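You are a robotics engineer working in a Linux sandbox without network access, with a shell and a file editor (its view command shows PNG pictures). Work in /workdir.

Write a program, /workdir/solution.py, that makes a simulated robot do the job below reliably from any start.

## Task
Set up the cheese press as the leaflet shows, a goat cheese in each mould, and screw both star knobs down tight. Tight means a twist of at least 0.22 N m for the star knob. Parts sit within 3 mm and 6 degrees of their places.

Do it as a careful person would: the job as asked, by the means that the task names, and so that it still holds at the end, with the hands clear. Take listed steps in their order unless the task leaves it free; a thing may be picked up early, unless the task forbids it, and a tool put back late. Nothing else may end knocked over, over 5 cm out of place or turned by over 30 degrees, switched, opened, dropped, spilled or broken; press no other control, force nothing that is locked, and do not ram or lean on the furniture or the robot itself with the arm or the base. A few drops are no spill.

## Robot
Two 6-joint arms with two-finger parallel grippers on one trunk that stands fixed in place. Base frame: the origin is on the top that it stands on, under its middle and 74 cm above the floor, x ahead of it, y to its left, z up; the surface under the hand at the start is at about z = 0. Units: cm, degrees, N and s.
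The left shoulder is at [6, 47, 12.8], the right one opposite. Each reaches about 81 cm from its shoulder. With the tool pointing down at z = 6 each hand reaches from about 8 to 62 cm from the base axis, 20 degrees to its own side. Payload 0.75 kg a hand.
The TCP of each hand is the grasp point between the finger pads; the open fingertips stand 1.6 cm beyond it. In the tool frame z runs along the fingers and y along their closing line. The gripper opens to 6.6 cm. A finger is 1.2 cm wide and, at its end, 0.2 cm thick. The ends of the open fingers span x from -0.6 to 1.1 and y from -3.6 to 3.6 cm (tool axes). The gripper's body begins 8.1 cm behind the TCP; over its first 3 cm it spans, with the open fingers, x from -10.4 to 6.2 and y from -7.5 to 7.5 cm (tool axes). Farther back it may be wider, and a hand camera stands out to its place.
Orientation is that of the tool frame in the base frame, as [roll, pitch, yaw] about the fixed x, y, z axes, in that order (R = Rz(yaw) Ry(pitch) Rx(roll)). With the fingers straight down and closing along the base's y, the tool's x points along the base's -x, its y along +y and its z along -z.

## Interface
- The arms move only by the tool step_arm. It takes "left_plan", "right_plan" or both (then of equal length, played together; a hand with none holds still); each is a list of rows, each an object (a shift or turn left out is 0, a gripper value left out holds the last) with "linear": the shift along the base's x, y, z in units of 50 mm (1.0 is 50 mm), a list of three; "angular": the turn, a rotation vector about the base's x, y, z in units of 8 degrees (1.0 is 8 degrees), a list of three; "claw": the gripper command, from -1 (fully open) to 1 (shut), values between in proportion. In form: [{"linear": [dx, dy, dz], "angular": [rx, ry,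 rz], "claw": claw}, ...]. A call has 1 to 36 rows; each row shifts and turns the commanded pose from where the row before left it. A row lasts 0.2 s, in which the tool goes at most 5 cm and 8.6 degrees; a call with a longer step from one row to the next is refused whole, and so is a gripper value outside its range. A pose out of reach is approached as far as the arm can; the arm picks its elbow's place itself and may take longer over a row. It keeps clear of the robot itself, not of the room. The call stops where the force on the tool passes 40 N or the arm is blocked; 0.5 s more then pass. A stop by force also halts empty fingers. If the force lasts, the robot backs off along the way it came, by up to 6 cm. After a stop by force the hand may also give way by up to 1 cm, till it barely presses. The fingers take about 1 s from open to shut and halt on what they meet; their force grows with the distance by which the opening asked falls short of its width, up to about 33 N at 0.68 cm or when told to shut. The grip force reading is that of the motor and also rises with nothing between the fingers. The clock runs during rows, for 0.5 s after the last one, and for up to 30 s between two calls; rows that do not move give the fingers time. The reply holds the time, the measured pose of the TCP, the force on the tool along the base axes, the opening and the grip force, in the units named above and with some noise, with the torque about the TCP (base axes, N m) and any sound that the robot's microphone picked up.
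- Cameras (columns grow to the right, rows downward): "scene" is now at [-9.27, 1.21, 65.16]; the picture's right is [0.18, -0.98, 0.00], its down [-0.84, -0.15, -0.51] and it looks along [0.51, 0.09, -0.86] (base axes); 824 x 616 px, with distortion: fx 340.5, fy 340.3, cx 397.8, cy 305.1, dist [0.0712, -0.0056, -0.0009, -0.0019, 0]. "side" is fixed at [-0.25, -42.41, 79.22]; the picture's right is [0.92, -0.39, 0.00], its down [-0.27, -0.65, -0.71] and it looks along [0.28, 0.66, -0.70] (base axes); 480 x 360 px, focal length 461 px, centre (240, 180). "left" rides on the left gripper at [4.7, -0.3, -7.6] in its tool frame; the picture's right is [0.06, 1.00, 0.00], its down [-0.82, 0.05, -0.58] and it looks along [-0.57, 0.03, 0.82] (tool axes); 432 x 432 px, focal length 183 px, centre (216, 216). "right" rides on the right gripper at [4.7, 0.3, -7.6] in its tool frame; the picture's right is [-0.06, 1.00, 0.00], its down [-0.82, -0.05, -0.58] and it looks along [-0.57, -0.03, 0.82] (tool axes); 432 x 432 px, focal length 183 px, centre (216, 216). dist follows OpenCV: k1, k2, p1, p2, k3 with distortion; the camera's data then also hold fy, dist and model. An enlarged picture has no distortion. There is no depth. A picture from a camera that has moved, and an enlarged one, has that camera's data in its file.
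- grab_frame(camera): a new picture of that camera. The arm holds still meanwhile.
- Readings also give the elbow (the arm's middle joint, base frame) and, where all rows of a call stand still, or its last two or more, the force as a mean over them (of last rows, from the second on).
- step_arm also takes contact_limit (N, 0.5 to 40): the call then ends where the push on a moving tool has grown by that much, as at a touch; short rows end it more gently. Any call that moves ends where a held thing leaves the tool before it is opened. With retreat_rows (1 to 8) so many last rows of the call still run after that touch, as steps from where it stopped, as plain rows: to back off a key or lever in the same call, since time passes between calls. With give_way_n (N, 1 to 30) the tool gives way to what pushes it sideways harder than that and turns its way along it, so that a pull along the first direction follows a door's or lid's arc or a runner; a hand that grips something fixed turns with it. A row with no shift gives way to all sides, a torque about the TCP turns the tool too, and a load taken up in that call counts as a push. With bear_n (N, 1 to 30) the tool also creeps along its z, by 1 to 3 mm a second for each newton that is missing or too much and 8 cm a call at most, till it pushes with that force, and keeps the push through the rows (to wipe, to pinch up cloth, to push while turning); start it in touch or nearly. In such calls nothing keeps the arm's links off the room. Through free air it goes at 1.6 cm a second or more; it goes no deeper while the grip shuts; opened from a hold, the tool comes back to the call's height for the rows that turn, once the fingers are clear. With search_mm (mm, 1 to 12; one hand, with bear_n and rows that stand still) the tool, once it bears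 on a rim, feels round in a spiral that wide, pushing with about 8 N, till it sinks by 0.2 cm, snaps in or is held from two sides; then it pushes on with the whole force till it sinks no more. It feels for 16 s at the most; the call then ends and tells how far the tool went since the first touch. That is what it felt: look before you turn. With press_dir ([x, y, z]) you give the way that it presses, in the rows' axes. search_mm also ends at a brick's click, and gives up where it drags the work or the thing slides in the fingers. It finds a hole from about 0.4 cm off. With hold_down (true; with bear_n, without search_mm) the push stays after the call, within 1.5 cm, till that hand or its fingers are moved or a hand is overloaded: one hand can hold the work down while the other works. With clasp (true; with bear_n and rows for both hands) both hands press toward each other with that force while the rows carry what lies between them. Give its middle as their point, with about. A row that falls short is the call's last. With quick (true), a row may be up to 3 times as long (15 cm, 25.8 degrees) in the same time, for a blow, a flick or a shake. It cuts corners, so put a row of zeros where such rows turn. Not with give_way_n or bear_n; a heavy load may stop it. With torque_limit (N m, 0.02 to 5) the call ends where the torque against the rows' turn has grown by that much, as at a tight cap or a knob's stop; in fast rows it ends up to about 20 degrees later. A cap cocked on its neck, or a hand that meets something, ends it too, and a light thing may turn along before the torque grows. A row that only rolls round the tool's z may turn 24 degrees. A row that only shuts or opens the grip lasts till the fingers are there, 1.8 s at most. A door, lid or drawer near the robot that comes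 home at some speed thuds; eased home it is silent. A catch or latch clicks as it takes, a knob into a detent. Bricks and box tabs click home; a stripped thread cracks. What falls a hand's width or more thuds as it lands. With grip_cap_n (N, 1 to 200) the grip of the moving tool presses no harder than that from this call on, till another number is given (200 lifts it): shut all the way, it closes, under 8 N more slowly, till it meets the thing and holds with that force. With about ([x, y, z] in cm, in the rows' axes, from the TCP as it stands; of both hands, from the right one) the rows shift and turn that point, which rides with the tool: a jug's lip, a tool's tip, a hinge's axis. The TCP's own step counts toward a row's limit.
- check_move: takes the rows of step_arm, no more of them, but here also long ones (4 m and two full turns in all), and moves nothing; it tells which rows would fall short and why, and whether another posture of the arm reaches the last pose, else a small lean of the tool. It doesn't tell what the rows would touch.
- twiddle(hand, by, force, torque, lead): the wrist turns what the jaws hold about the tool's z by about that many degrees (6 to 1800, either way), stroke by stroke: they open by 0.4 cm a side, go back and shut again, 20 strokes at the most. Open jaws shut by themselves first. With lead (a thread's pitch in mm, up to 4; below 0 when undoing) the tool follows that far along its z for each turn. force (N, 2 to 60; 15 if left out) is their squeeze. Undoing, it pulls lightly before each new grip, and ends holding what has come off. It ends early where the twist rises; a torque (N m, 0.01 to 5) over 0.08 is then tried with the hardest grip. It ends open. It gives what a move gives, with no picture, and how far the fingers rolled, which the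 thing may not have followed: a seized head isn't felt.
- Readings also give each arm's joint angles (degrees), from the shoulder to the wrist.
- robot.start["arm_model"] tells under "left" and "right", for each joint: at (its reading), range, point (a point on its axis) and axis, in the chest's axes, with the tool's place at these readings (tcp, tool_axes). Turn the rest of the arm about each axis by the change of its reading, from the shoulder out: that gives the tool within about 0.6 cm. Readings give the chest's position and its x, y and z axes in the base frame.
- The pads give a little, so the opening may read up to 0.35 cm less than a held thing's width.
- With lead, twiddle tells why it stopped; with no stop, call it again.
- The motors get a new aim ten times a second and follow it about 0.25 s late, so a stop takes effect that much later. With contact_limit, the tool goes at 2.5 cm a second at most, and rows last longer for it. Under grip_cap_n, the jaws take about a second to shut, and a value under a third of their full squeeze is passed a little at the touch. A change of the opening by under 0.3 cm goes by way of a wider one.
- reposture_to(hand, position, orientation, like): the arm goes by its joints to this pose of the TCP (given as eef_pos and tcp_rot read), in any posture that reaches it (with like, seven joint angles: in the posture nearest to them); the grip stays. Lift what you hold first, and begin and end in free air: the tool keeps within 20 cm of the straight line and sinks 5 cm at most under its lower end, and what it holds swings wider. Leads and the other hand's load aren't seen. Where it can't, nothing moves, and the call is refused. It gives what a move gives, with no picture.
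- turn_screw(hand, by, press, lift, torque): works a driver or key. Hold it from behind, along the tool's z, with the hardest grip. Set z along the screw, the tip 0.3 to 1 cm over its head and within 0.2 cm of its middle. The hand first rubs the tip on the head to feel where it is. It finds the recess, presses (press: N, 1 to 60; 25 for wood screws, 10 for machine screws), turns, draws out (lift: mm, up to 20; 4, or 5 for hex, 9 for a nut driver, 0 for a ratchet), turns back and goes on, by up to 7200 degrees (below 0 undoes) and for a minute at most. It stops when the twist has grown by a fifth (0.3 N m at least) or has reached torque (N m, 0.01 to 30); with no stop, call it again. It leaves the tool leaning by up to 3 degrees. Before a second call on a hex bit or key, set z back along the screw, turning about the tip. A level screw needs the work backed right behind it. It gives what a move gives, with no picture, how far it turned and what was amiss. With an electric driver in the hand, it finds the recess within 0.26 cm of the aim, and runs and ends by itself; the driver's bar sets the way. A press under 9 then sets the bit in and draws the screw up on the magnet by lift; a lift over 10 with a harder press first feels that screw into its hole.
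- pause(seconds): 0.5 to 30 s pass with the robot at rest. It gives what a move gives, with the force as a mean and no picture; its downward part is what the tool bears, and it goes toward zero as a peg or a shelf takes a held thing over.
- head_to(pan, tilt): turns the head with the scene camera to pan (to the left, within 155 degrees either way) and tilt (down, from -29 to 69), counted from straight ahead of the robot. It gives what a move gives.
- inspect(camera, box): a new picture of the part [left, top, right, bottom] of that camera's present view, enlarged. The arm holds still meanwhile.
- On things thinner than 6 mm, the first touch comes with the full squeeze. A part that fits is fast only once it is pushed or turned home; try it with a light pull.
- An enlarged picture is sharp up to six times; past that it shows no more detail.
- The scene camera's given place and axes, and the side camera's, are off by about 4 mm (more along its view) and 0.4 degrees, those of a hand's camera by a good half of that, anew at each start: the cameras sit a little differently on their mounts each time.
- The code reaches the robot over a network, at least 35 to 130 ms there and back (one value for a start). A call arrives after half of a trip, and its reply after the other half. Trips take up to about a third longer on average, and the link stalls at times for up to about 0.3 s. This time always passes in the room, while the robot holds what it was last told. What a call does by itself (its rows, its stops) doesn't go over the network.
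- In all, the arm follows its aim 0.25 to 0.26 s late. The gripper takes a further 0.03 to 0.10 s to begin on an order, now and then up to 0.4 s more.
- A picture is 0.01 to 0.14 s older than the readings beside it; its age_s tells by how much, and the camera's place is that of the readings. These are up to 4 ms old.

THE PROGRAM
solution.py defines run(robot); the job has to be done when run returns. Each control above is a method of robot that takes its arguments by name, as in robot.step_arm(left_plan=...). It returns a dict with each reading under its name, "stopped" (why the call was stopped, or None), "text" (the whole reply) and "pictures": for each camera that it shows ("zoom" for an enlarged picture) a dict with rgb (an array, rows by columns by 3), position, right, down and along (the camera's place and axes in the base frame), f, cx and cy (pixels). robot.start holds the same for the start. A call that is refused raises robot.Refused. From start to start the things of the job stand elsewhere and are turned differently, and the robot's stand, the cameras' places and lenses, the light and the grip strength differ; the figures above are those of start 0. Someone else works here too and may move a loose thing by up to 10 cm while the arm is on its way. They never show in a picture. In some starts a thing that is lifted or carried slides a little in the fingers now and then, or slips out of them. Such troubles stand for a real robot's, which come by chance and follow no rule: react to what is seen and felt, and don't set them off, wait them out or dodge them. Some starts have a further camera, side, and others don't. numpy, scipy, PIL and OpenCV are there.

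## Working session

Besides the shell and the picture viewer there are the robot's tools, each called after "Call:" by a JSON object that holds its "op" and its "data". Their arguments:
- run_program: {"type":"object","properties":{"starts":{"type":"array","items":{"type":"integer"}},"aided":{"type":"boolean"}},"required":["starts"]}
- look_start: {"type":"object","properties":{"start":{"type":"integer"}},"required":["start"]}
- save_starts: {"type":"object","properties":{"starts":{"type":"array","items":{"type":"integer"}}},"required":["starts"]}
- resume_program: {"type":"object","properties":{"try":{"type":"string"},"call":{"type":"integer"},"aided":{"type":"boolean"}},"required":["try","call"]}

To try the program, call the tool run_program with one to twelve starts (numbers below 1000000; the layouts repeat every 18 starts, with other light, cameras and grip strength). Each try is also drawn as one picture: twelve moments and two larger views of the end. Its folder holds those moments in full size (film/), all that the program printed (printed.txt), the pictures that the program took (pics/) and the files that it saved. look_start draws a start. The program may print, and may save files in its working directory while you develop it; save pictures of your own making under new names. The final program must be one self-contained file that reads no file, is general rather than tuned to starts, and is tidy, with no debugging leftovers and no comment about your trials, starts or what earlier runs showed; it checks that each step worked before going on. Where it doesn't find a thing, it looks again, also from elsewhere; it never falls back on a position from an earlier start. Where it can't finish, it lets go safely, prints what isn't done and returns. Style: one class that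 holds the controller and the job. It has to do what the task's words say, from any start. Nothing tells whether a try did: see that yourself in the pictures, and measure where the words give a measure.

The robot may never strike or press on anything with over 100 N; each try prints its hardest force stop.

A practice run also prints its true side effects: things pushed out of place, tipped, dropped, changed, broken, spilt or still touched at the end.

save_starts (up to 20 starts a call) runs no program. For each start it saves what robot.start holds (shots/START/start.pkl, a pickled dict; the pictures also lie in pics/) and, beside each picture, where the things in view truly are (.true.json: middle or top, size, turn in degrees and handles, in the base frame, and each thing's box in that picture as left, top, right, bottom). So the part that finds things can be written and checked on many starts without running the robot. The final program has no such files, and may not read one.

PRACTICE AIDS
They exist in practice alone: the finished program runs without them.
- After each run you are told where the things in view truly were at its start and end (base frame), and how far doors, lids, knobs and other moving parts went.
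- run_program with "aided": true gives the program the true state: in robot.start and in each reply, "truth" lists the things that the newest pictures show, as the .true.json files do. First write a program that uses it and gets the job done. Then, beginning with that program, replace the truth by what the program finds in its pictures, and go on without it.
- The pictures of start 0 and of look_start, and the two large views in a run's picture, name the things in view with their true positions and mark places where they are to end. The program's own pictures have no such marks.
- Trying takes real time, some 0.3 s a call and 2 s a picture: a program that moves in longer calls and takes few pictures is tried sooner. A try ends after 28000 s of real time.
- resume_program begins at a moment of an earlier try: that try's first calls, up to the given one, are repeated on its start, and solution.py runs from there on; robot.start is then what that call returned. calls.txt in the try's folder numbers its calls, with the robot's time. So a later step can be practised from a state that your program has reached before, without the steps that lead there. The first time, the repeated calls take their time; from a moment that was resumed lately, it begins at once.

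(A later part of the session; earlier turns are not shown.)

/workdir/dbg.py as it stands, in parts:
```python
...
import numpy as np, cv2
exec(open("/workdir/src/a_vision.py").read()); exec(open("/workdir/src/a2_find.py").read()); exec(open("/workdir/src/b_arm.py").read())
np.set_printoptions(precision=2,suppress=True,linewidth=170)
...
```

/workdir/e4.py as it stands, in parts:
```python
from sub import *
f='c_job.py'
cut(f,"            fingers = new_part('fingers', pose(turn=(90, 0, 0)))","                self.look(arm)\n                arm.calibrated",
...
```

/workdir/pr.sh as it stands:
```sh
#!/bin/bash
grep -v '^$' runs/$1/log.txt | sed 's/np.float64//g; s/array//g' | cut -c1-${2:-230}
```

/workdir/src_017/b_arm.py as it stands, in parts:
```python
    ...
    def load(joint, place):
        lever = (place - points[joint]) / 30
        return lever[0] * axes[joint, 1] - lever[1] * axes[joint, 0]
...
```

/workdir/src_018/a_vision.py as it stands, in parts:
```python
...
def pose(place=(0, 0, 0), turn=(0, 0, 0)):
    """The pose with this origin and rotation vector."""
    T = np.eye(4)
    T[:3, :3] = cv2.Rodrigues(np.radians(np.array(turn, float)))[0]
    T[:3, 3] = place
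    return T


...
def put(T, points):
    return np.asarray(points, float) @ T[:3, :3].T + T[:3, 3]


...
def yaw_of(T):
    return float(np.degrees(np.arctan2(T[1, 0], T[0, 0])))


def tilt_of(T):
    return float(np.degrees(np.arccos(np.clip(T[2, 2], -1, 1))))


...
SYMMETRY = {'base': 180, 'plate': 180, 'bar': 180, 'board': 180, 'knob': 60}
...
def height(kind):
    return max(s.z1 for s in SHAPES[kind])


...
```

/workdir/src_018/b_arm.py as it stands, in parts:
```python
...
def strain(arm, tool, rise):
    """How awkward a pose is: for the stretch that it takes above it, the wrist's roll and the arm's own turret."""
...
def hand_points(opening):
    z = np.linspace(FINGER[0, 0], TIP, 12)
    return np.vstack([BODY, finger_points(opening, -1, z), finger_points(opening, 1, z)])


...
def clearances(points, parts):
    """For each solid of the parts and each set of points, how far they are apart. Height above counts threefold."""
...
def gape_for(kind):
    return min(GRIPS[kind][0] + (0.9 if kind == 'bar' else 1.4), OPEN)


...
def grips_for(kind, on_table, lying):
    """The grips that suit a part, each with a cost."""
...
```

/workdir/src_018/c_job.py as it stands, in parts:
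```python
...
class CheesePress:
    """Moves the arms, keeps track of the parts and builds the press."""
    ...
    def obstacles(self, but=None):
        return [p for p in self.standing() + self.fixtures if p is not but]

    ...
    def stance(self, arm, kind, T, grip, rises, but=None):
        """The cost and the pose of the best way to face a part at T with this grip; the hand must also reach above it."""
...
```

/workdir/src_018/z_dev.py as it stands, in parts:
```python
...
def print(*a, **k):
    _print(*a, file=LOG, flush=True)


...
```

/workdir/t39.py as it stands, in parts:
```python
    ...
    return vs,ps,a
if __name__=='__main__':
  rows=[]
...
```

View /workdir/pics/a.png

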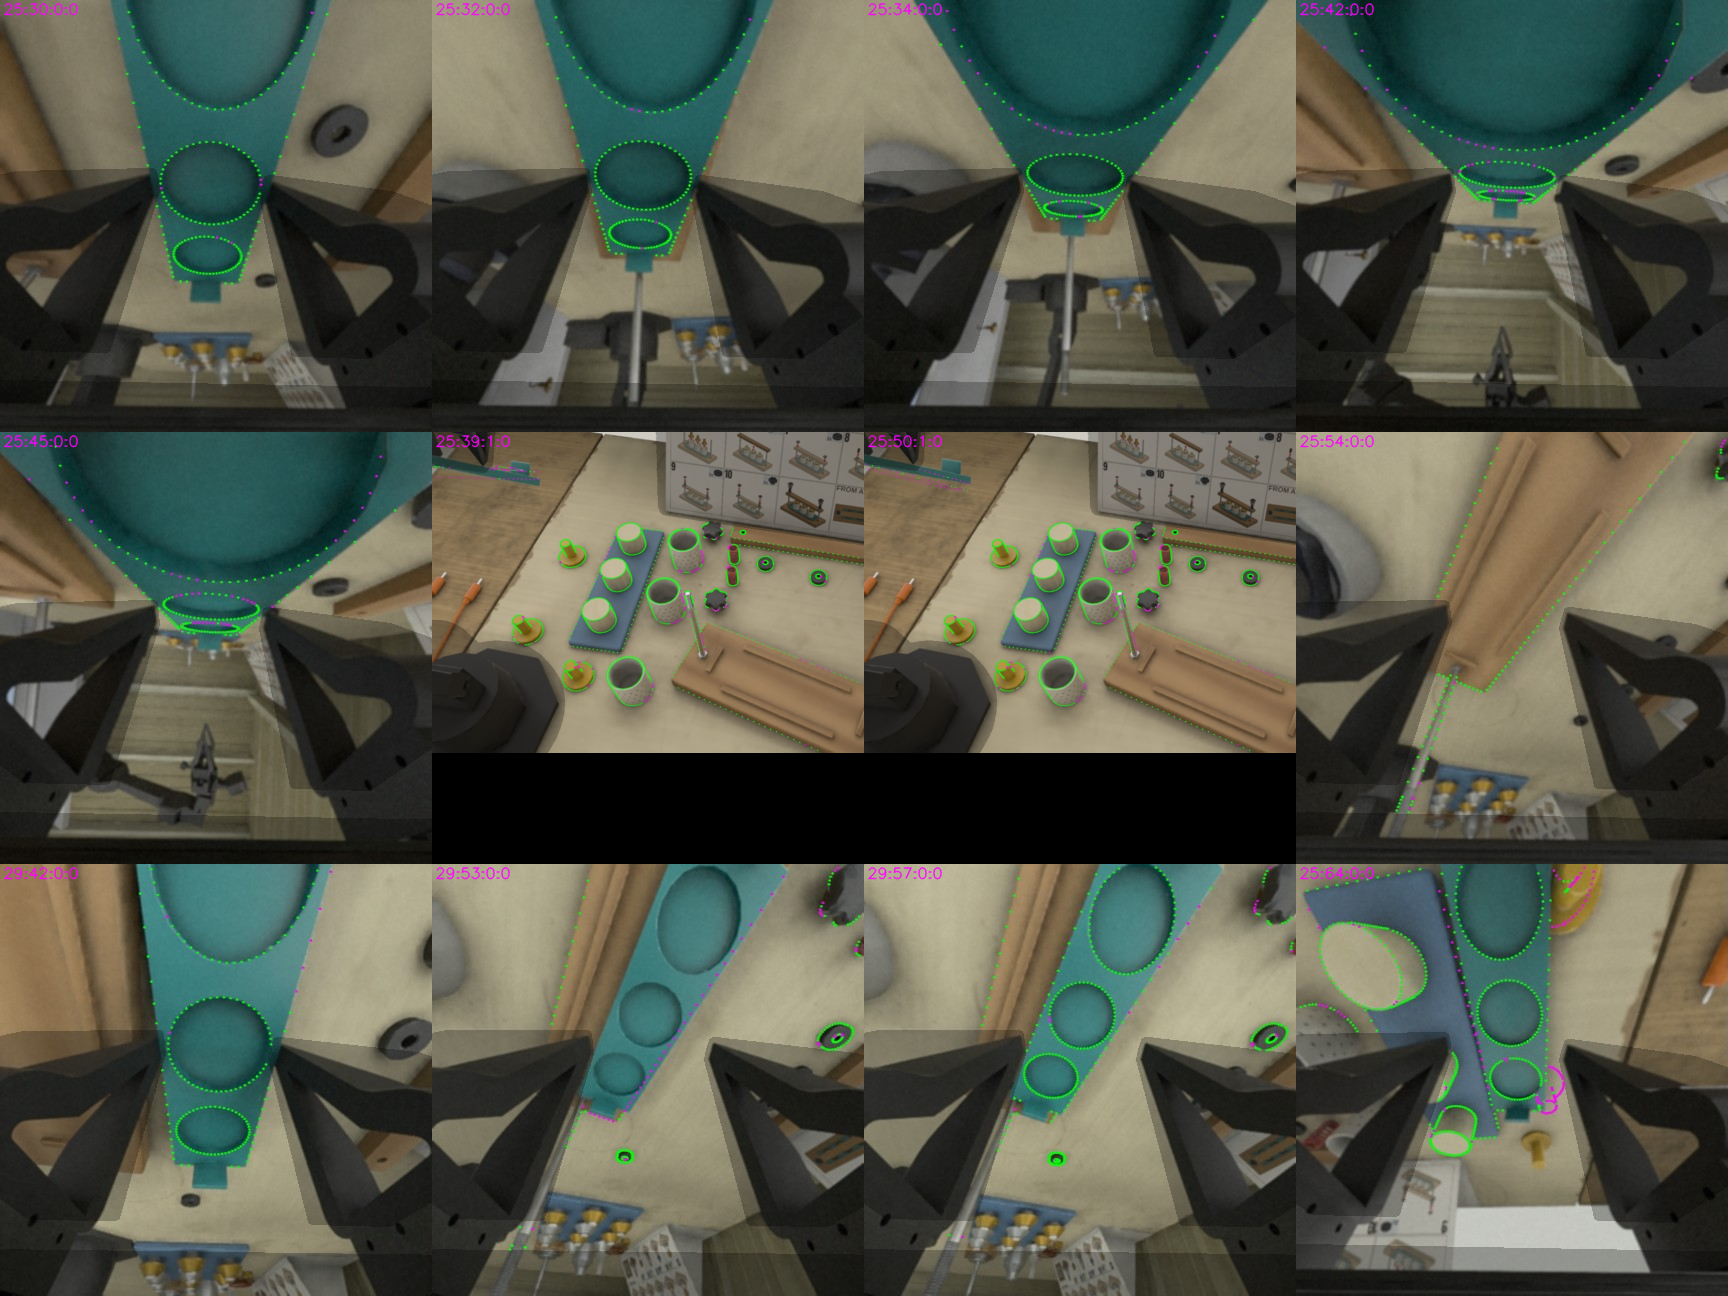

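```bash
cd /workdir && cat dbg.py | head -20; cat > t40.py <<'E'
import sys,pickle,numpy as np
exec(''.join(open('/workdir/src/'+f).read() for f in ('a_vision.py','a2_find.py','b_arm.py','c_job.py')))
np.set_printoptions(precision=2,suppress=True,linewidth=200)
def job(run,n):
    c=pickle.load(open(f'runs/{run}/ck/{n:04d}.pkl','rb'))
    j=CheesePress.__new__(CheesePress); vars(j).update(c[3]); j.log=lambda *a:print(*a); return j
def why(j,kind,every=False):
    part=[p for p in j.parts if p.kind==kind and p.state=='stray'][0]
    print(part.T[:3,3],yaw_of(part.T),tilt_of(part.T),'base',j.slots[0].part.T[:3,3],yaw_of(j.slots[0].part.T))
    for arm in j.arms:
        for cost,grip in grips_for(kind,True,tilt_of(part.T)>15):
            c,F=j.stance(arm,kind,part.T,grip,(0,height(kind)/2+4),part)
            out=[]
            for a in range(0,360,SYMMETRY.get(kind,90)):
                tool=part.T@pose(turn=(0,0,a))@grip
                pts=put(tool,hand_points(gape_for(kind)))[None]
                worst=min((clearances(pts,[p]).min(),p.kind) for p in j.obstacles(part))
                out.append('%d: strain %.1f room %.2f %s low %.2f tilt %.0f side %.2f'%(a,strain(arm,tool,5),*worst,pts[...,2].min(),tilt_of(tool),tool[2,1]))
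            print(arm.name,grip[:3,2],'%.1f'%c,' | '.join(out[:2]))
if __name__=='__main__':
    why(job('018_start29',58),'plate'); why(job('018_start25',65),'plate')
E
python3 t40.py
```

```text
import sys; sys.path.insert(0,'/workdir/src')
import numpy as np, cv2
exec(open("/workdir/src/a_vision.py").read()); exec(open("/workdir/src/a2_find.py").read()); exec(open("/workdir/src/b_arm.py").read())
np.set_printoptions(precision=2,suppress=True,linewidth=170)
NAMES={'press base':'base','drain plate':'plate','cheese mould':'mould','goat cheese':'cheese','follower':'follower','press bar':'bar','spring collar':'collar','spring':'spring','star knob':'knob'}
def truth_parts(things):
    return [new_part(NAMES[t['name']],pose((t['centre'][0],t['centre'][1],t['foot_top_z'][0]),(0,0,t['yaw']))) for t in things]
def overlay(view,parts,others=None,k=1,gamma=0.8):
    im=np.clip((view.rgb/255)**gamma*255,0,255).astype(np.uint8)
    im[view.free==0]//=2
    if k!=1: im=cv2.resize(im,None,fx=k,fy=k,interpolation=cv2.INTER_CUBIC)
    for p in parts:
        l=outline(view,p,parts if others is None else others)
        if not len(l.P): continue
        off,cl=nearest_edges(view,p.kind,l,2)
        for (u,v),o,c in zip((l.uv+.5)*k-.5,off,cl):
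            cv2.circle(im,(int(u*16),int(v*16)),12,(0,255,0) if c>0 and abs(o)<.9 else (255,0,255),-1,cv2.LINE_AA,4)
    return im
[21.52  3.35  2.85] 85.37451538060577 0.0724862335871108 base [19.5   4.39  0.  ] -95.9186250300143
left [ 0.  0. -1.] 3.1 0: strain 4.0 room 2.49 base low 3.35 tilt 180 side 0.00 | 180: strain 0.0 room 0.75 base low 3.35 tilt 180 side -0.00
left [ 0.17  0.   -0.98] 0.0 0: strain 4.2 room 3.00 base low 3.35 tilt 170 side 0.00 | 180: strain 0.0 room 2.76 base low 3.35 tilt 170 side -0.00
left [ 0.34  0.   -0.94] 0.0 0: strain 5.0 room 3.00 base low 3.35 tilt 160 side 0.00 | 180: strain 0.0 room 3.00 base low 3.35 tilt 160 side -0.00
left [ 0.5   0.   -0.87] 0.0 0: strain 6.6 room 1.93 base low 3.35 tilt 150 side 0.00 | 180: strain 0.0 room 3.00 base low 3.35 tilt 150 side -0.00
left [-0.26  0.   -0.97] inf 0: strain 3.7 room 0.00 base low 3.35 tilt 165 side 0.00 | 180: strain 0.4 room 0.00 base low 3.35 tilt 165 side -0.00
left [-0.37  0.   -0.93] inf 0: strain 3.5 room 0.05 base low 3.35 tilt 158 side 0.00 | 180: strain 1.3 room 0.01 base low 3.35 tilt 158 side -0.00
right [ 0.  0. -1.] 0.9 0: strain 0.8 room 2.49 base low 3.35 tilt 180 side 0.00 | 180: strain 6.0 room 0.75 base low 3.35 tilt 180 side -0.00
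right [ 0.17  0.   -0.98] 0.0 0: strain 0.0 room 3.00 base low 3.35 tilt 170 side 0.00 | 180: strain 8.1 room 2.76 base low 3.35 tilt 170 side -0.00
right [ 0.34  0.   -0.94] 0.0 0: strain 0.0 room 3.00 base low 3.35 tilt 160 side 0.00 | 180: strain 110.4 room 3.00 base low 3.35 tilt 160 side -0.00
right [ 0.5   0.   -0.87] 0.0 0: strain 0.0 room 1.93 base low 3.35 tilt 150 side 0.00 | 180: strain 114.4 room 3.00 base low 3.35 tilt 150 side -0.00
right [-0.26  0.   -0.97] inf 0: strain 104.1 room 0.00 base low 3.35 tilt 165 side 0.00 | 180: strain 5.2 room 0.00 base low 3.35 tilt 165 side -0.00
right [-0.37  0.   -0.93] inf 0: strain 106.7 room 0.05 base low 3.35 tilt 158 side 0.00 | 180: strain 5.1 room 0.01 base low 3.35 tilt 158 side -0.00
[28.5  44.17  0.47] 1.2438600781048434 6.258386257382415 base [18.46  5.12  0.  ] -102.71200537139681
left [ 0.  0. -1.] inf 0: strain 0.0 room 0.00 board low 0.58 tilt 174 side 0.11 | 180: strain 5.2 room 0.00 board low 0.58 tilt 174 side -0.11
left [ 0.17  0.   -0.98] inf 0: strain 0.0 room 0.00 board low 0.60 tilt 169 side 0.11 | 180: strain 5.3 room 0.00 board low 0.58 tilt 167 side -0.11
left [ 0.34  0.   -0.94] inf 0: strain 0.0 room 0.00 board low 0.60 tilt 160 side 0.11 | 180: strain 5.3 room 0.00 board low 0.58 tilt 158 side -0.11
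left [ 0.5   0.   -0.87] inf 0: strain 0.0 room 0.00 board low 0.60 tilt 151 side 0.11 | 180: strain 5.3 room 0.00 board low 0.59 tilt 148 side -0.11
left [-0.26  0.   -0.97] inf 0: strain 0.0 room 0.00 board low 0.58 tilt 163 side 0.11 | 180: strain 4.8 room 0.00 board low 0.61 tilt 165 side -0.11
left [-0.37  0.   -0.93] inf 0: strain 0.0 room 0.00 board low 0.58 tilt 156 side 0.11 | 180: strain 4.7 room 0.00 board low 0.61 tilt 158 side -0.11
right [ 0.  0. -1.] inf 0: strain 204.2 room 0.00 board low 0.58 tilt 174 side 0.11 | 180: strain 204.0 room 0.00 board low 0.58 tilt 174 side -0.11
right [ 0.17  0.   -0.98] inf 0: strain 199.6 room 0.00 board low 0.60 tilt 169 side 0.11 | 180: strain 209.4 room 0.00 board low 0.58 tilt 167 side -0.11
right [ 0.34  0.   -0.94] inf 0: strain 195.6 room 0.00 board low 0.60 tilt 160 side 0.11 | 180: strain 215.3 room 0.00 board low 0.58 tilt 158 side -0.11
right [ 0.5   0.   -0.87] inf 0: strain 192.5 room 0.00 board low 0.60 tilt 151 side 0.11 | 180: strain 221.5 room 0.00 board low 0.59 tilt 148 side -0.11
right [-0.26  0.   -0.97] inf 0: strain 213.1 room 0.00 board low 0.58 tilt 163 side 0.11 | 180: strain 196.8 room 0.00 board low 0.61 tilt 165 side -0.11
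right [-0.37  0.   -0.93] inf 0: strain 217.3 room 0.00 board low 0.58 tilt 156 side 0.11 | 180: strain 194.3 room 0.00 board low 0.61 tilt 158 side -0.11
```

```bash
cd /workdir && for s in 18 19 21 22 23 24 26 27 28 32; do echo "== $s"; ./pr.sh 018_start$s 170 | grep -B4 -A1 'knob on the rod' | grep -v '^--' | grep -v 'look\|in hand\|steer' | awk '{$2="";print}' | sed 's/  */ /g' | head -24; done | cut -c1-150 | head -120
```

```text
== 18
905 lower 0.38 [ 0.01 0.08 0.18 0.17 -0.04 -0.07] [2.4, 5.8, 3.8]
906 lower 0.38 [ 0.01 -0. -0.11 0.09 0.03 -0.17] [5.0, 12.1, 3.7]
907 lower 0.19 [ 0.03 -0.01 -0.13 0.11 -0.11 -0.17] [3.7, 6.3, 4.8]
908 lower 0.00 [ 0.03 -0.01 0.07 0.11 -0.11 -0.17] [0.6, -1.9, 5.3]
908 knob on the rod, left 0.07
909 roll right by 329 to 164.5 [ 0.04 -0.01 -0.13] [ 0. -0.01 -1. ] [-1.9, -4.6, 0.0] [0.16, -0.09, 0.05] 3.58
951 lower 0.46 [ 0.02 -0.02 -0.02 0.09 -0.23 -0.26] [0.5, -0.3, 3.4]
952 lower 0.23 [ 0. 0.02 0.12 0.09 -0.23 -0.25] [0.4, -2.6, 3.7]
953 lower 0.00 [ 0.01 -0.08 -0.07 -0.06 0.16 -0.02] [-0.1, -1.1, 4.9]
953 knob on the rod, left -0.07
954 roll left by -330 to -164.9 [-0.05 0. -0.2 ] [-0.01 0.02 -1. ] [0.3, -3.4, 1.9] [0.38, -0.32, 0.02] 3.58
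== 19
985 lower 0.40 [-0.11 0.01 0.17 -0.19 -0.05 0.12] [2.1, 4.9, 0.4]
986 lower 0.40 [-0.05 0.05 -0.05 0.03 -0.09 0.11] [3.0, 9.2, 3.0]
987 lower 0.20 [-0.02 -0.01 -0.07 0.05 0.27 -0.21] [3.5, 10.2, 3.1]
988 lower 0.00 [-0.07 -0.07 -0.08 0.05 0.27 -0.11] [3.3, 8.6, 4.3]
988 knob on the rod, left -0.08
989 roll right by 331 to 164.0 [ 0.01 -0.19 -0.1 ] [-0.02 -0.01 -1. ] [3.3, 5.2, 2.8] [-0.22, 0.31, 0.06] 3.56
1032 lower 0.40 [ 0.12 -0.08 -0.08 0. -0.03 -0.18] [-0.6, 0.4, 2.5]
1033 lower 0.20 [ 0. -0.04 -0.08 -0.01 -0.03 -0.09] [4.6, -10.4, 2.0]
1034 lower 0.00 [-0. -0.04 0.12 -0.1 -0.05 -0.1 ] [4.5, -8.1, 4.1]
1034 knob on the rod, left 0.12
1035 roll left by -330 to -164.5 [-0.14 0.02 -0.13] [-0. -0. -1.] [-0.3, -2.3, -6.0] [-0.06, -0.15, 0.04] 3.56
== 21
952 lower 0.37 [-0.02 -0.06 0.01 0.11 0.08 -0.04] [2.5, 10.9, 2.7]
953 lower 0.18 [ 0.09 -0. -0.12 0.34 -0.14 -0.1 ] [0.2, 1.3, 2.1]
954 lower 0.00 [ 0.09 0.02 -0.01 0.16 -0.05 -0.01] [-1.3, -5.7, -2.2]
954 knob on the rod, left -0.01
955 roll right by 330 to 164.7 [-0.03 0. -0.15] [ 0. -0.01 -1. ] [0.3, -6.2, -3.1] [0.33, 0.18, 0.06] 3.56
998 lower 0.25 [ 0.09 0.12 -0.05 0.12 -0.11 -0.02] [0.2, -1.0, 2.4]
999 lower 0.00 [ 0.14 0.04 0.18 -0.17 -0.18 0.08] [-1.1, 3.7, 7.6]
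1000 lower 0.00 [ 0.14 0.04 0.18 -0.19 -0.08 0.08] [0.4, 0.4, 9.9]
1001 knob on the rod, left 0.18
1002 roll left by -329 to -164.7 [-0.12 -0.15 -0.29] [-0.01 -0. -1. ] [-1.0, -2.1, -2.2] [0.43, -0.14, 0.01] 3.56
== 22
951 lower 0.43 [-0.01 -0.08 -0.25 -0.13 0.01 -0.27] [1.8, 4.2, 1.1]
952 lower 0.22 [-0.01 -0.06 0. -0.05 -0.04 -0.27] [-2.8, -8.5, -3.3]
953 lower 0.00 [-0.05 -0.07 0.03 -0.11 0.01 0.12] [-0.2, 2.1, 3.1]
953 knob on the rod, left 0.03
954 roll right by 330 to 164.2 [-0.15 0.09 -0.01] [-0.01 -0. -1. ] [-0.1, 1.9, 5.9] [-0.25, 0.07, 0.02] 3.59
== 23
918 lower 0.46 [-0.04 -0.03 -0.12 0.1 0.04 -0. ] [1.7, 2.3, 3.6]
919 lower 0.23 [-0.04 -0.01 -0.09 0.1 0.04 0. ] [-2.5, -4.8, 2.6]
920 lower 0.00 [-0.03 -0.01 0.14 0.1 0.04 0. ] [1.2, 3.3, 13.1]
920 knob on the rod, left 0.14
921 roll right by 329 to 164.2 [ 0.05 -0.02 -0.14] [ 0.01 -0. -1. ] [-1.7, -3.8, 3.7] [0.24, -0.28, 0.08] 3.59
961 lower 0.37 [ 0.03 0. 0.07 0.03 -0.01 0.03] [2.6, -6.1, 3.7]
962 lower 0.18 [-0.05 -0.05 -0. -0.07 -0.02 -0.11] [2.1, -5.2, 2.5]
963 lower 0.00 [-0.03 0.01 0.09 -0.07 -0.02 -0.12] [-0.5, -2.8, 8.2]
963 knob on the rod, left 0.09
964 roll left by -330 to -164.6 [-0.02 0.02 -0.12] [-0.01 -0.01 -1. ] [-0.7, -0.1, 0.4] [-0.01, 0.02, 0.07] 3.56
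== 24
919 lower 0.39 [-0. -0.04 0. 0.04 0.09 0.01] [2.1, 7.9, 3.3]
920 lower 0.19 [ 0.08 -0.01 0.03 0.16 -0.1 0.03] [0.4, 2.5, 8.1]
921 lower 0.00 [ 0.07 0. 0.23 0.07 -0.05 -0.07] [-0.6, -5.3, 5.4]
922 lower 0.00 [ 0.07 0.01 0.23 0.16 -0.11 -0.17] [1.2, 0.9, 14.6]
923 knob on the rod, left 0.23
924 roll right by 329 to 164.8 [-0.28 0.18 -0.01] [-0. -0.01 -1. ] [0.2, 0.9, 4.6] [-0.03, -0.1, 0.03] 3.58
== 26
1076 lower 0.37 [-0.03 0.06 0.06 0.09 -0.02 -0.06] [3.7, 10.5, 2.6]
1077 lower 0.18 [ 0.01 0.05 0.12 0.15 0.05 -0.06] [2.4, 8.7, 3.1]
1078 lower 0.00 [ 0. 0.06 0.18 0.39 -0.13 -0.06] [3.8, 11.0, 6.8]
1079 lower 0.00 [ 0. 0.06 0.19 0.46 -0.19 0.04] [1.4, 2.6, 8.7]
1080 knob on the rod, left 0.19
1081 roll right by 330 to 164.5 [-0.07 0. -0.15] [ 0.01 0.01 -1. ] [0.8, 1.5, 4.0] [-0.14, -0.07, 0.09] 3.58
1127 lower 0.45 [-0.1 0.02 -0.02 -0.07 0.01 -0.2 ] [1.4, -8.2, 2.9]
1128 lower 0.23 [-0.03 0.03 0.04 -0.08 0.01 0.08] [0.8, -0.3, 3.4]
1129 lower 0.00 [-0.02 -0.02 0.02 -0.18 0.01 0.06] [-0.9, -2.2, 5.5]
1129 knob on the rod, left 0.02
1130 roll left by -330 to -164.5 [ 0.04 0.03 -0.18] [-0. 0.01 -1. ] [-1.0, -1.1, 3.2] [0.45, -0.29, 0.02] 3.56
== 27
940 lower 0.46 [-0.02 0.04 0.23 0.09 0.08 0.15] [2.6, 8.9, 3.3]
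941 lower 0.46 [-0.03 0.01 -0.02 0.01 0.13 0.16] [3.2, 9.0, 3.1]
942 lower 0.23 [-0.03 0.03 -0.15 0.16 0.14 -0.3 ] [4.2, 11.5, 5.1]
943 lower 0.00 [-0.05 0.04 0.07 0.1 -0.3 -0.1 ] [2.5, 7.0, 7.7]
943 knob on the rod, left 0.07
944 roll right by 329 to 164.5 [-0.24 -0.23 0.01] [ 0.01 0. -1. ] [-0.9, -0.9, 1.8] [-0.14, 0.07, 0.01] 3.57
1037 lower 0.38 [ 0.12 0.1 0.14 0.17 -0.12 -0.02] [3.7, 7.2, 4.6]
1038 lower 0.19 [-0.07 -0.02 -0.04 -0.21 0.01 -0.01] [4.1, 10.7, 4.1]
1039 lower 0.00 [-0.08 -0.03 0.14 -0.04 -0.1 0. ] [2.9, 9.7, 6.5]
1039 knob on the rod, left 0.14
1040 roll right by 330 to 164.4 [-0.01 -0.29 0.01] [ 0. -0. -1.] [-0.2, -1.2, -2.4] [0.1, -0.05, -0.03] 3.57
1125 lower 0.35 [ 0.03 -0.01 0.19 -0.07 0.05 -0.02] [3.4, 10.0, 2.6]
1126 lower 0.35 [ 0.02 -0.01 -0.03 -0.07 0.05 -0. ] [4.0, 10.6, 3.6]
1127 lower 0.17 [ 0.03 -0.03 0.01 -0.08 0.05 0.01] [4.8, 10.9, 3.1]
1128 lower 0.00 [ 0.03 -0.01 0.12 0.15 0.02 0.02] [4.3, 10.7, 5.2]
1128 knob on the rod, left 0.12
1129 roll right by 330 to 164.8 [-0.07 -0.09 0.03] [-0. 0. -1.] [2.6, 5.9, 1.3] [-0.16, 0.16, 0.0] 3.57
== 28
903 lower 0.40 [ 0.05 -0.09 -0.06 -0.21 0.08 0.13] [0.8, 2.8, 4.4]
904 lower 0.20 [-0. -0.02 -0. -0.04 -0.03 0.24] [1.5, 4.4, 2.8]
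905 lower 0.00 [-0. -0.02 0.04 -0.04 -0.03 -0.26] [-0.2, -0.7, 4.3]
905 knob on the rod, left 0.04
906 roll right by 329 to 164.4 [-0.04 0.01 -0.15] [-0. -0.01 -1. ] [0.3, -0.8, 0.2] [-0.21, 0.48, 0.06] 3.57
949 lower 0.24 [-0.01 0.05 0.11 0.14 -0. 0.28] [4.2, -7.4, 2.4]
950 lower 0.00 [ 0.03 -0.01 0.06 -0.17 0.03 0.28] [1.1, -1.5, 8.4]
950 knob on the rod, left 0.06
951 roll left by -330 to -164.4 [-0.05 -0.03 -0.14] [ 0. 0.01 -1. ] [1.3, -3.4, 6.7] [0.07, 0.0, 0.07] 3.57
== 32
1087 lower 0.38 [-0.03 -0.04 -0.16 0.07 0.08 0.05] [2.1, 3.1, 3.4]
1088 lower 0.19 [-0.08 -0. -0.03 -0.14 0.14 0.05] [-3.4, -6.2, -3.2]
1089 lower 0.00 [-0.07 -0.01 0.02 0.02 -0. -0.22] [2.8, 6.8, 6.3]
1089 knob on the rod, left 0.02
1090 roll right by 329 to 164.6 [ 0.18 -0.12 -0.01] [ 0.01 0.01 -1. ] [2.3, 6.3, 3.4] [-0.21, 0.06, 0.03] 3.59
```

```bash
cd /workdir; cat t39.py | head -50
```

```text
from t32 import *
import re
def hv(run,n,k,name):
    vs,ps,o=load(run,n,k); a=[a for a in o['arms'] if a['name']==name][0]
    for v in vs:
        T=v.T; v.T=a['mount']; mask_hand(v,a['opening']); v.T=T
    return vs,ps,a
if __name__=='__main__':
  rows=[]
  for s in (18,19,21,23,26,28):
    run=f'018_start{s}'; L=open(f'runs/{run}/log.txt').read().split('\n'); turns={}
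    for i,l in enumerate(L):
        if 'MISHAP a knob' in l: break
        m=re.search(r'roll (\w+) by (-?\d+)',l)
        if m and (int(m.group(2))>0)==(m.group(1)=='right') and abs(int(m.group(2)))>200: turns[m.group(1)]=turns.get(m.group(1),0)+abs(int(m.group(2)))/360
        if ' look ' in l and '*kno' in l and 'roll' in L[i-1]:
            n=int(l.split()[0]); name=l.split()[3]
            vs,ps,a=hv(run,n,0,name); knob=ps[-1]; marks=ps[:-1]; base=[p for p in ps if p.kind=='base'][0]
            rod=min(put(base.T,[(k*13.5,0,0) for k in(-1,1)]),key=lambda r:norm((r-knob.T[:3,3])[:2]))
            cols=[p for p in marks if p.kind in('collar','spring') and norm((p.T[:3,3]-rod)[:2])<1]
            for p in cols: p.T=pose((*rod[:2],p.T[2,3]))
            T0=vs[0].T
            fit(vs,[(p,on_table(p.kind,.03 if p.kind!='base' else 0)) for p in marks],ps,spread(.3,.3),(4,3,2,2))
            fit(vs,[(knob,spread(.5,(0,0,3)))],ps,reaches=(5,4,3,2))
            d=(rod-vs[0].T[:3,3])[:2]; d/=norm(d); off=(knob.T[:3,3]-rod)[:2]
            rows.append((name=='left',turns.get(name,0),off@d,off@(-d[1],d[0]),knob.T[2,3]-(18.6-.125*turns.get(name,0)),vs[0].T[2,3]-T0[2,3],knob.score,vs[0].T[2,3]-knob.T[2,3],norm((rod-vs[0].T[:3,3])[:2])))
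            print(s,n,np.array(rows[-1]))
  R=np.array(rows)
  for k in(0,1): print(np.median(R[R[:,0]==k],0),R[R[:,0]==k].std(0))
```

```bash
cd /workdir && for s in 24 27; do echo "== $s"; ./pr.sh 018_start$s 190 | awk '/checkpoint knob/{f=1} f' | grep -v 'steer\|lower' | head -52; done
```

```text
== 24
 858  881 ======== checkpoint knob
 858  881 plan knob loose left cost 2.4 [45.83 32.04] yaw -26 [ 0.17  0.   -0.98] [30.  -0.5]
 861  887    look left [-0.14 -0.03  0.11 -0.02  0.05  0.05] [0.93] [ 0.03  0.1   0.    0.    0.   -1.17] *kno:0.93 boa:1.00
 864  888    look left [ 0.01  0.    0.03 -0.05 -0.   -0.01] [0.9] [ 0.04 -0.04  0.    0.    0.   -0.06] *kno:0.80 boa:1.00
 871  896   gripped knob 3.58 18.3
 874  897     in hand [ 0.04  0.01 -0.22  0.02 -1.98  0.04] 0.84 74
 876  902     in hand [ 0.01  0.01  0.02 -0.04  0.75  0.01] 1.0 35
 876  902    look left [-0.03 -0.06 -0.01 -0.09  0.01 -0.09] [0.77] pla:0.70
 880  904     in hand [ 0.04 -0.   -0.05 -0.07  0.21  0.01] 0.92 74
 880  904    look left [-0.   -0.03 -0.02 -0.04 -0.01 -0.  ] [0.75] pla:0.57 bas:0.92
 885  907     in hand [ 0.01  0.   -0.01  0.1   0.22 -0.03] 0.86 74
 885  907   sunk knob (0, 0, 0) z 0.0 left -0.04
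 889  910    look left [ 0.01 -0.    0.05 -0.05 -0.03 -0.08] [0.89] [ 0.08 -0.1  -0.15 -0.33 -0.7   0.04] *kno:0.86 pla:0.86 bas:1.00
 889  910   examine knob False free 0.86 dz -0.15 tilt 0.8 seated 0.89 [-0.02  0.07]
 890  912 ======== checkpoint knob
 890  912 plan knob loose right cost 0.4 [29.99 -0.48] yaw 60 [ 0.  0. -1.] 
 894  924    look right [ 0.03  0.12  0.12 -0.42  0.08 -0.06] [0.82] [0.04 0.06 0.   0.   0.   0.25] *kno:0.87 pla:0.81 kno:0.71 boa:1.00 bas:0.77
 897  925    look right [-0.    0.15 -0.04 -0.1  -0.15 -0.04] [0.78] [-0.01  0.14  0.    0.    0.    0.11] *kno:0.82 kno:0.76 boa:1.00
 908  936   gripped knob 3.58 18.3
 911  938     in hand [ 0.24 -0.01  0.11 -0.02  0.42  0.  ] 0.99 76
 913  944     in hand [-0.02 -0.01  0.05  0.04  0.18 -0.03] 0.86 37
 913  944    look right [ 0.09  0.07 -0.15 -0.32  0.64  0.19] [0.71] pla:1.00 col:0.82 col:0.91 mou:1.00 bar:0.33 bas:0.81
 916  946     in hand [ 0.04  0.   -0.06  0.09  0.21 -0.04] 0.84 75
 916  946    look right [ 0.01  0.01 -0.   -0.09  0.01  0.07] [0.78] pla:1.00 col:0.93 col:0.76 mou:1.00 bar:0.27 bas:0.79
 923  953   knob on the rod, left 0.23
 924  959     roll right by 329 to 164.8 [-0.28  0.18 -0.01] [-0.   -0.01 -1.  ] [0.2, 0.9, 4.6] [-0.03, -0.1, 0.03] 3.58
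 926  963     roll right by -297 to -131.7 [ 0.03 -0.17 -0.33] [-0.01 -0.02 -1.  ] [-1.1, -5.7, -2.2] [0.19, 0.03, 0.02] 5.18
 928  963    look right [-0.02 -0.04  0.13  0.07 -0.14  0.12] [0.56] [ 0.05  0.03  0.    0.    0.   11.94] *kno:0.06 pla:0.93 col:0.96 col:0.19 spr:0.45 mou:1.00 mou:1.00 bar:0.67 bas:0.78
 932  968   gripped knob 0.0 22.5
 932  968 MISHAP the fingers did not close on the knob
Trouble: the fingers did not close on the knob.
 939  984    press [-0.02  0.03  0.    0.    0.    0.06] [-0.   -0.    0.02  0.    0.01 -0.  ] 0.91 0.86
 939  984    stray knob 0.75 [30.71 19.71  1.47] [ 0.62 -0.41  0.67]
 939  984 survey {} bas(17.7,6.1):0.86 boa(28.8,35.5):0.91 kno(31.8,19.4):0.86 kno?(30.0,20.2):0.65
 940  992 ======== checkpoint knob
 943  998    look left [-0.03  0.04  0.02 -0.04 -0.19  0.01] [0.78] pla:0.56 kno:0.90 boa:1.00 bas:0.80
 943  998    stray knob 0.6 [31.22 19.75  1.29] [ 0.63 -0.26  0.73]
 947 1013    look right [-0.08 -0.08 -0.17  0.25 -0.35 -0.15] [0.71] pla:0.68 col:0.80 col:0.71 col:0.94 col:0.53 mou:0.89 mou:0.76 mou:0.92 boa:0.98 bar:0.61 bas:0.82
 947 1013    stray knob 0.84 [ 17.85 -10.89   1.97] [-0.04  1.    0.03]
 951 1024    look right [ 0.   -0.27  0.12 -0.01 -0.1  -0.13] [0.63] [ 0.52 -0.86 -0.28 16.91 11.84 -6.28] *kno:0.59 pla:0.83 col:0.67 kno:0.88 spr:0.35 mou:0.52 mou:0.67 mou:0.60 bar:0.45 b
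 952 1026 ======== checkpoint knob
 952 1026 MISHAP no knob can be brought to its place
Trouble: no knob can be brought to its place.
 957 1041    press [-0.01  0.    0.    0.    0.    0.01] [-0.   -0.    0.01  0.    0.01  0.  ] 0.92 0.88
 957 1041    gone knob [ 18.42 -12.92   1.66] 0.0
 957 1041    stray knob 0.75 [31.19 19.31  2.  ] [-0.01 -0.49 -0.87]
 957 1041 survey {} bas(17.7,6.1):0.88 boa(28.8,35.5):0.90 kno(31.8,19.4):0.85 kno?(31.2,19.9):0.68
 958 1049 ======== checkpoint knob
 961 1055    look left [-0.03 -0.02  0.03 -0.03 -0.16  0.01] [0.78] pla:0.56 kno:0.92 boa:0.92 bas:0.81
 961 1055    stray knob 0.93 [32.   19.7   2.13] [-0.01 -0.48 -0.88]
 965 1061    look left [ 0.    0.03  0.    0.01 -0.    0.11] [0.87] [-0.06  0.02  0.04 -0.29 -1.73 -0.34] *kno:0.92 pla:0.49 kno:0.92 boa:1.00 bas:1.00
 966 1062 ======== checkpoint knob
== 27
 870  807 ======== checkpoint knob
 870  807 plan knob loose left cost 2.9 [46.12 23.94] yaw -42 [ 0.17  0.   -0.98] [33.  -0.5]
 873  812    look left [-0.03 -0.05  0.13 -0.03 -0.02  0.  ] [0.86] [0.2  0.   0.   0.   0.   1.06] *kno:0.88
 877  814    look left [ 0.02 -0.02 -0.04  0.    0.04  0.  ] [0.91] [ 0.01  0.    0.    0.    0.   -0.02] *kno:0.83
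 886  823   gripped knob 3.57 18.3
 889  824     in hand [ 0.03  0.02 -0.02  0.12 -1.44  0.04] 0.89 80
 891  828     in hand [-0.01  0.    0.03 -0.04  0.43  0.03] 1.0 38
 891  828    look left [-0.06 -0.12 -0.13  0.09 -0.02 -0.16] [0.74] pla:0.46 bas:0.94
 895  830     in hand [ 0.01  0.   -0.02 -0.01 -0.19 -0.  ] 0.9 80
 895  830    look left [-0.03  0.   -0.02  0.1  -0.02 -0.07] [0.71] pla:0.37 bas:1.00
 902  834     in hand [-0.01 -0.    0.01  0.1  -0.09 -0.03] 0.86 80
 902  834   sunk knob (0, 0, 0) z 0.0 left -0.14
 906  837    look left [-0.02 -0.07  0.01 -0.   -0.    0.  ] [0.69] [ 0.08 -0.11 -0.22  0.14 -0.8   0.  ] *kno:0.90 pla:0.50 bas:0.94
 906  837   examine knob False free 0.90 dz -0.22 tilt 0.8 seated 0.93 [-0.01  0.05]
 907  838 ======== checkpoint knob
 907  838 plan knob loose right cost 0.9 [32.93 -0.38] yaw 60 [ 0.  0. -1.] 
 911  850    look right [ 0.03 -0.04  0.11 -0.27 -0.03  0.21] [0.59] [0.11 0.08 0.   0.   0.   0.06] *kno:0.92 pla:0.51 bas:0.92
 916  853    look right [ 0.08 -0.03  0.05 -0.22 -0.01  0.  ] [0.74] [0.03 0.01 0.   0.   0.   0.31] *kno:0.81 boa:0.81 pla:0.28
 926  863   gripped knob 3.57 18.3
 929  864     in hand [ 0.09 -0.02  0.12  0.16  0.19 -0.11] 0.75 77
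 931  870     in hand [ 0.04 -0.01 -0.01  0.13 -0.23 -0.1 ] 0.87 38
 931  870    look right [ 0.17  0.11 -0.14 -0.16  0.5   0.3 ] [0.7] col:0.91 col:0.90 fol:0.00 mou:1.00 bar:0.34 pla:0.83 bas:0.74
 934  871     in hand [ 0.05  0.   -0.09  0.07 -0.16 -0.03] 0.85 75
 934  871    look right [ 0.01  0.03 -0.06 -0.03  0.02  0.01] [0.69] col:0.83 col:0.73 fol:0.00 mou:0.94 bar:0.30 pla:0.85 bas:0.74
 943  879   knob on the rod, left 0.07
 944  885     roll right by 329 to 164.5 [-0.24 -0.23  0.01] [ 0.01  0.   -1.  ] [-0.9, -0.9, 1.8] [-0.14, 0.07, 0.01] 3.57
 946  889     roll right by -297 to -131.9 [ 0.11 -0.1  -0.12] [ 0.01  0.   -1.  ] [-1.1, -3.6, -1.1] [0.26, 0.02, 0.01] 5.18
 948  889    look right [ 0.12 -0.08  0.11  0.2   0.18  0.22] [0.56] [ 0.11 -0.05  0.    0.    0.    6.43] *kno:0.09 col:0.73 col:0.94 fol:0.00 mou:1.00 mou:1.00 bar:0.49 pla:0.78 bas:0.54
 952  894   gripped knob 0.0 22.8
 952  894 MISHAP the fingers did not close on the knob
Trouble: the fingers did not close on the knob.
 959  910    press [ 0.01 -0.01  0.    0.    0.   -0.02] [-0.   -0.    0.    0.01 -0.    0.  ] 0.93 0.87
 959  910    stray knob 0.87 [ 15.43 -21.76   1.89] [-0.98  0.18 -0.11]
 959  910 survey {} bas(21.2,5.3):0.87 boa(27.7,36.1):0.76 kno(32.1,17.7):0.90 kno?(16.6,-22.0):0.81
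 960  916 ======== checkpoint knob
 963  923    look right [ 0.19 -0.07  0.06  0.02 -0.19 -0.13] [0.59] col:0.73 mou:0.52 mou:0.65 mou:0.55 boa:0.78 bar:0.29 pla:0.70 bas:0.69
 963  923    stray knob 0.93 [ 14.25 -21.87   1.26] [ 0.77 -0.06  0.64]
 967  929    look right [ 0.01 -0.08  0.01 -0.1   0.19 -0.06] [0.64] [-0.03  0.    0.1   2.32 -0.6  -0.39] *kno:0.71 fol:0.47 mou:0.71 mou:0.72 mou:0.61 boa:0.86 bar:0.21 pla:0.63 bas:0.68
 968  931 ======== checkpoint knob
 968  931 plan knob stray right cost 9.3 [ 13.33 -21.8 ] yaw 19 [ 0.17  0.   -0.98] [33.  -0.5]
 971  936    look right [ 0.    0.    0.02  0.    0.   -0.  ] [0.0] [-0.19  0.01 -0.2  -1.27  1.79  0.53] *kno:0.93
 974  937    look right [ 0. -0. -0. -0. -0.  0.] [0.0] [-0.02 -0.02  0.25 -0.03  0.53  0.36] *kno:0.85
 983  945   gripped knob 3.57 18.5
 986  946     in hand [ 0.05 -0.02  0.02  0.07  0.41  0.1 ] 0.88 76
 988  952     in hand [-0.    0.    0.02  0.03  0.65  0.03] 0.97 36
 988  952    look right [ 0.06 -0.01 -0.21 -0.08 -0.05 -0.02] [0.64] pla:0.72 bas:0.54
 993  954     in hand [ 0.01 -0.   -0.02 -0.01 -0.52  0.15] 0.87 76
 993  954    look right [-0.05  0.01 -0.08 -0.03  0.04  0.01] [0.62] pla:0.86 bas:0.50
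1001  960     in hand [-0.02 -0.    0.03 -0.06  1.48  0.09] 0.74 78
1001  960   sunk knob (0, 0, 0) z 0.0 left -0.08
1005  962    look right [-0.06 -0.06 -0.02  0.24 -0.05 -0.25] [0.63] [ 0.01 -0.02 -0.45  1.35  0.28 -0.14] *kno:0.77 pla:0.80 bas:0.42
1005  962   examine knob False free 0.77 dz -0.45 tilt 1.4 seated 0.80 [ 0.05 -0.18]
```

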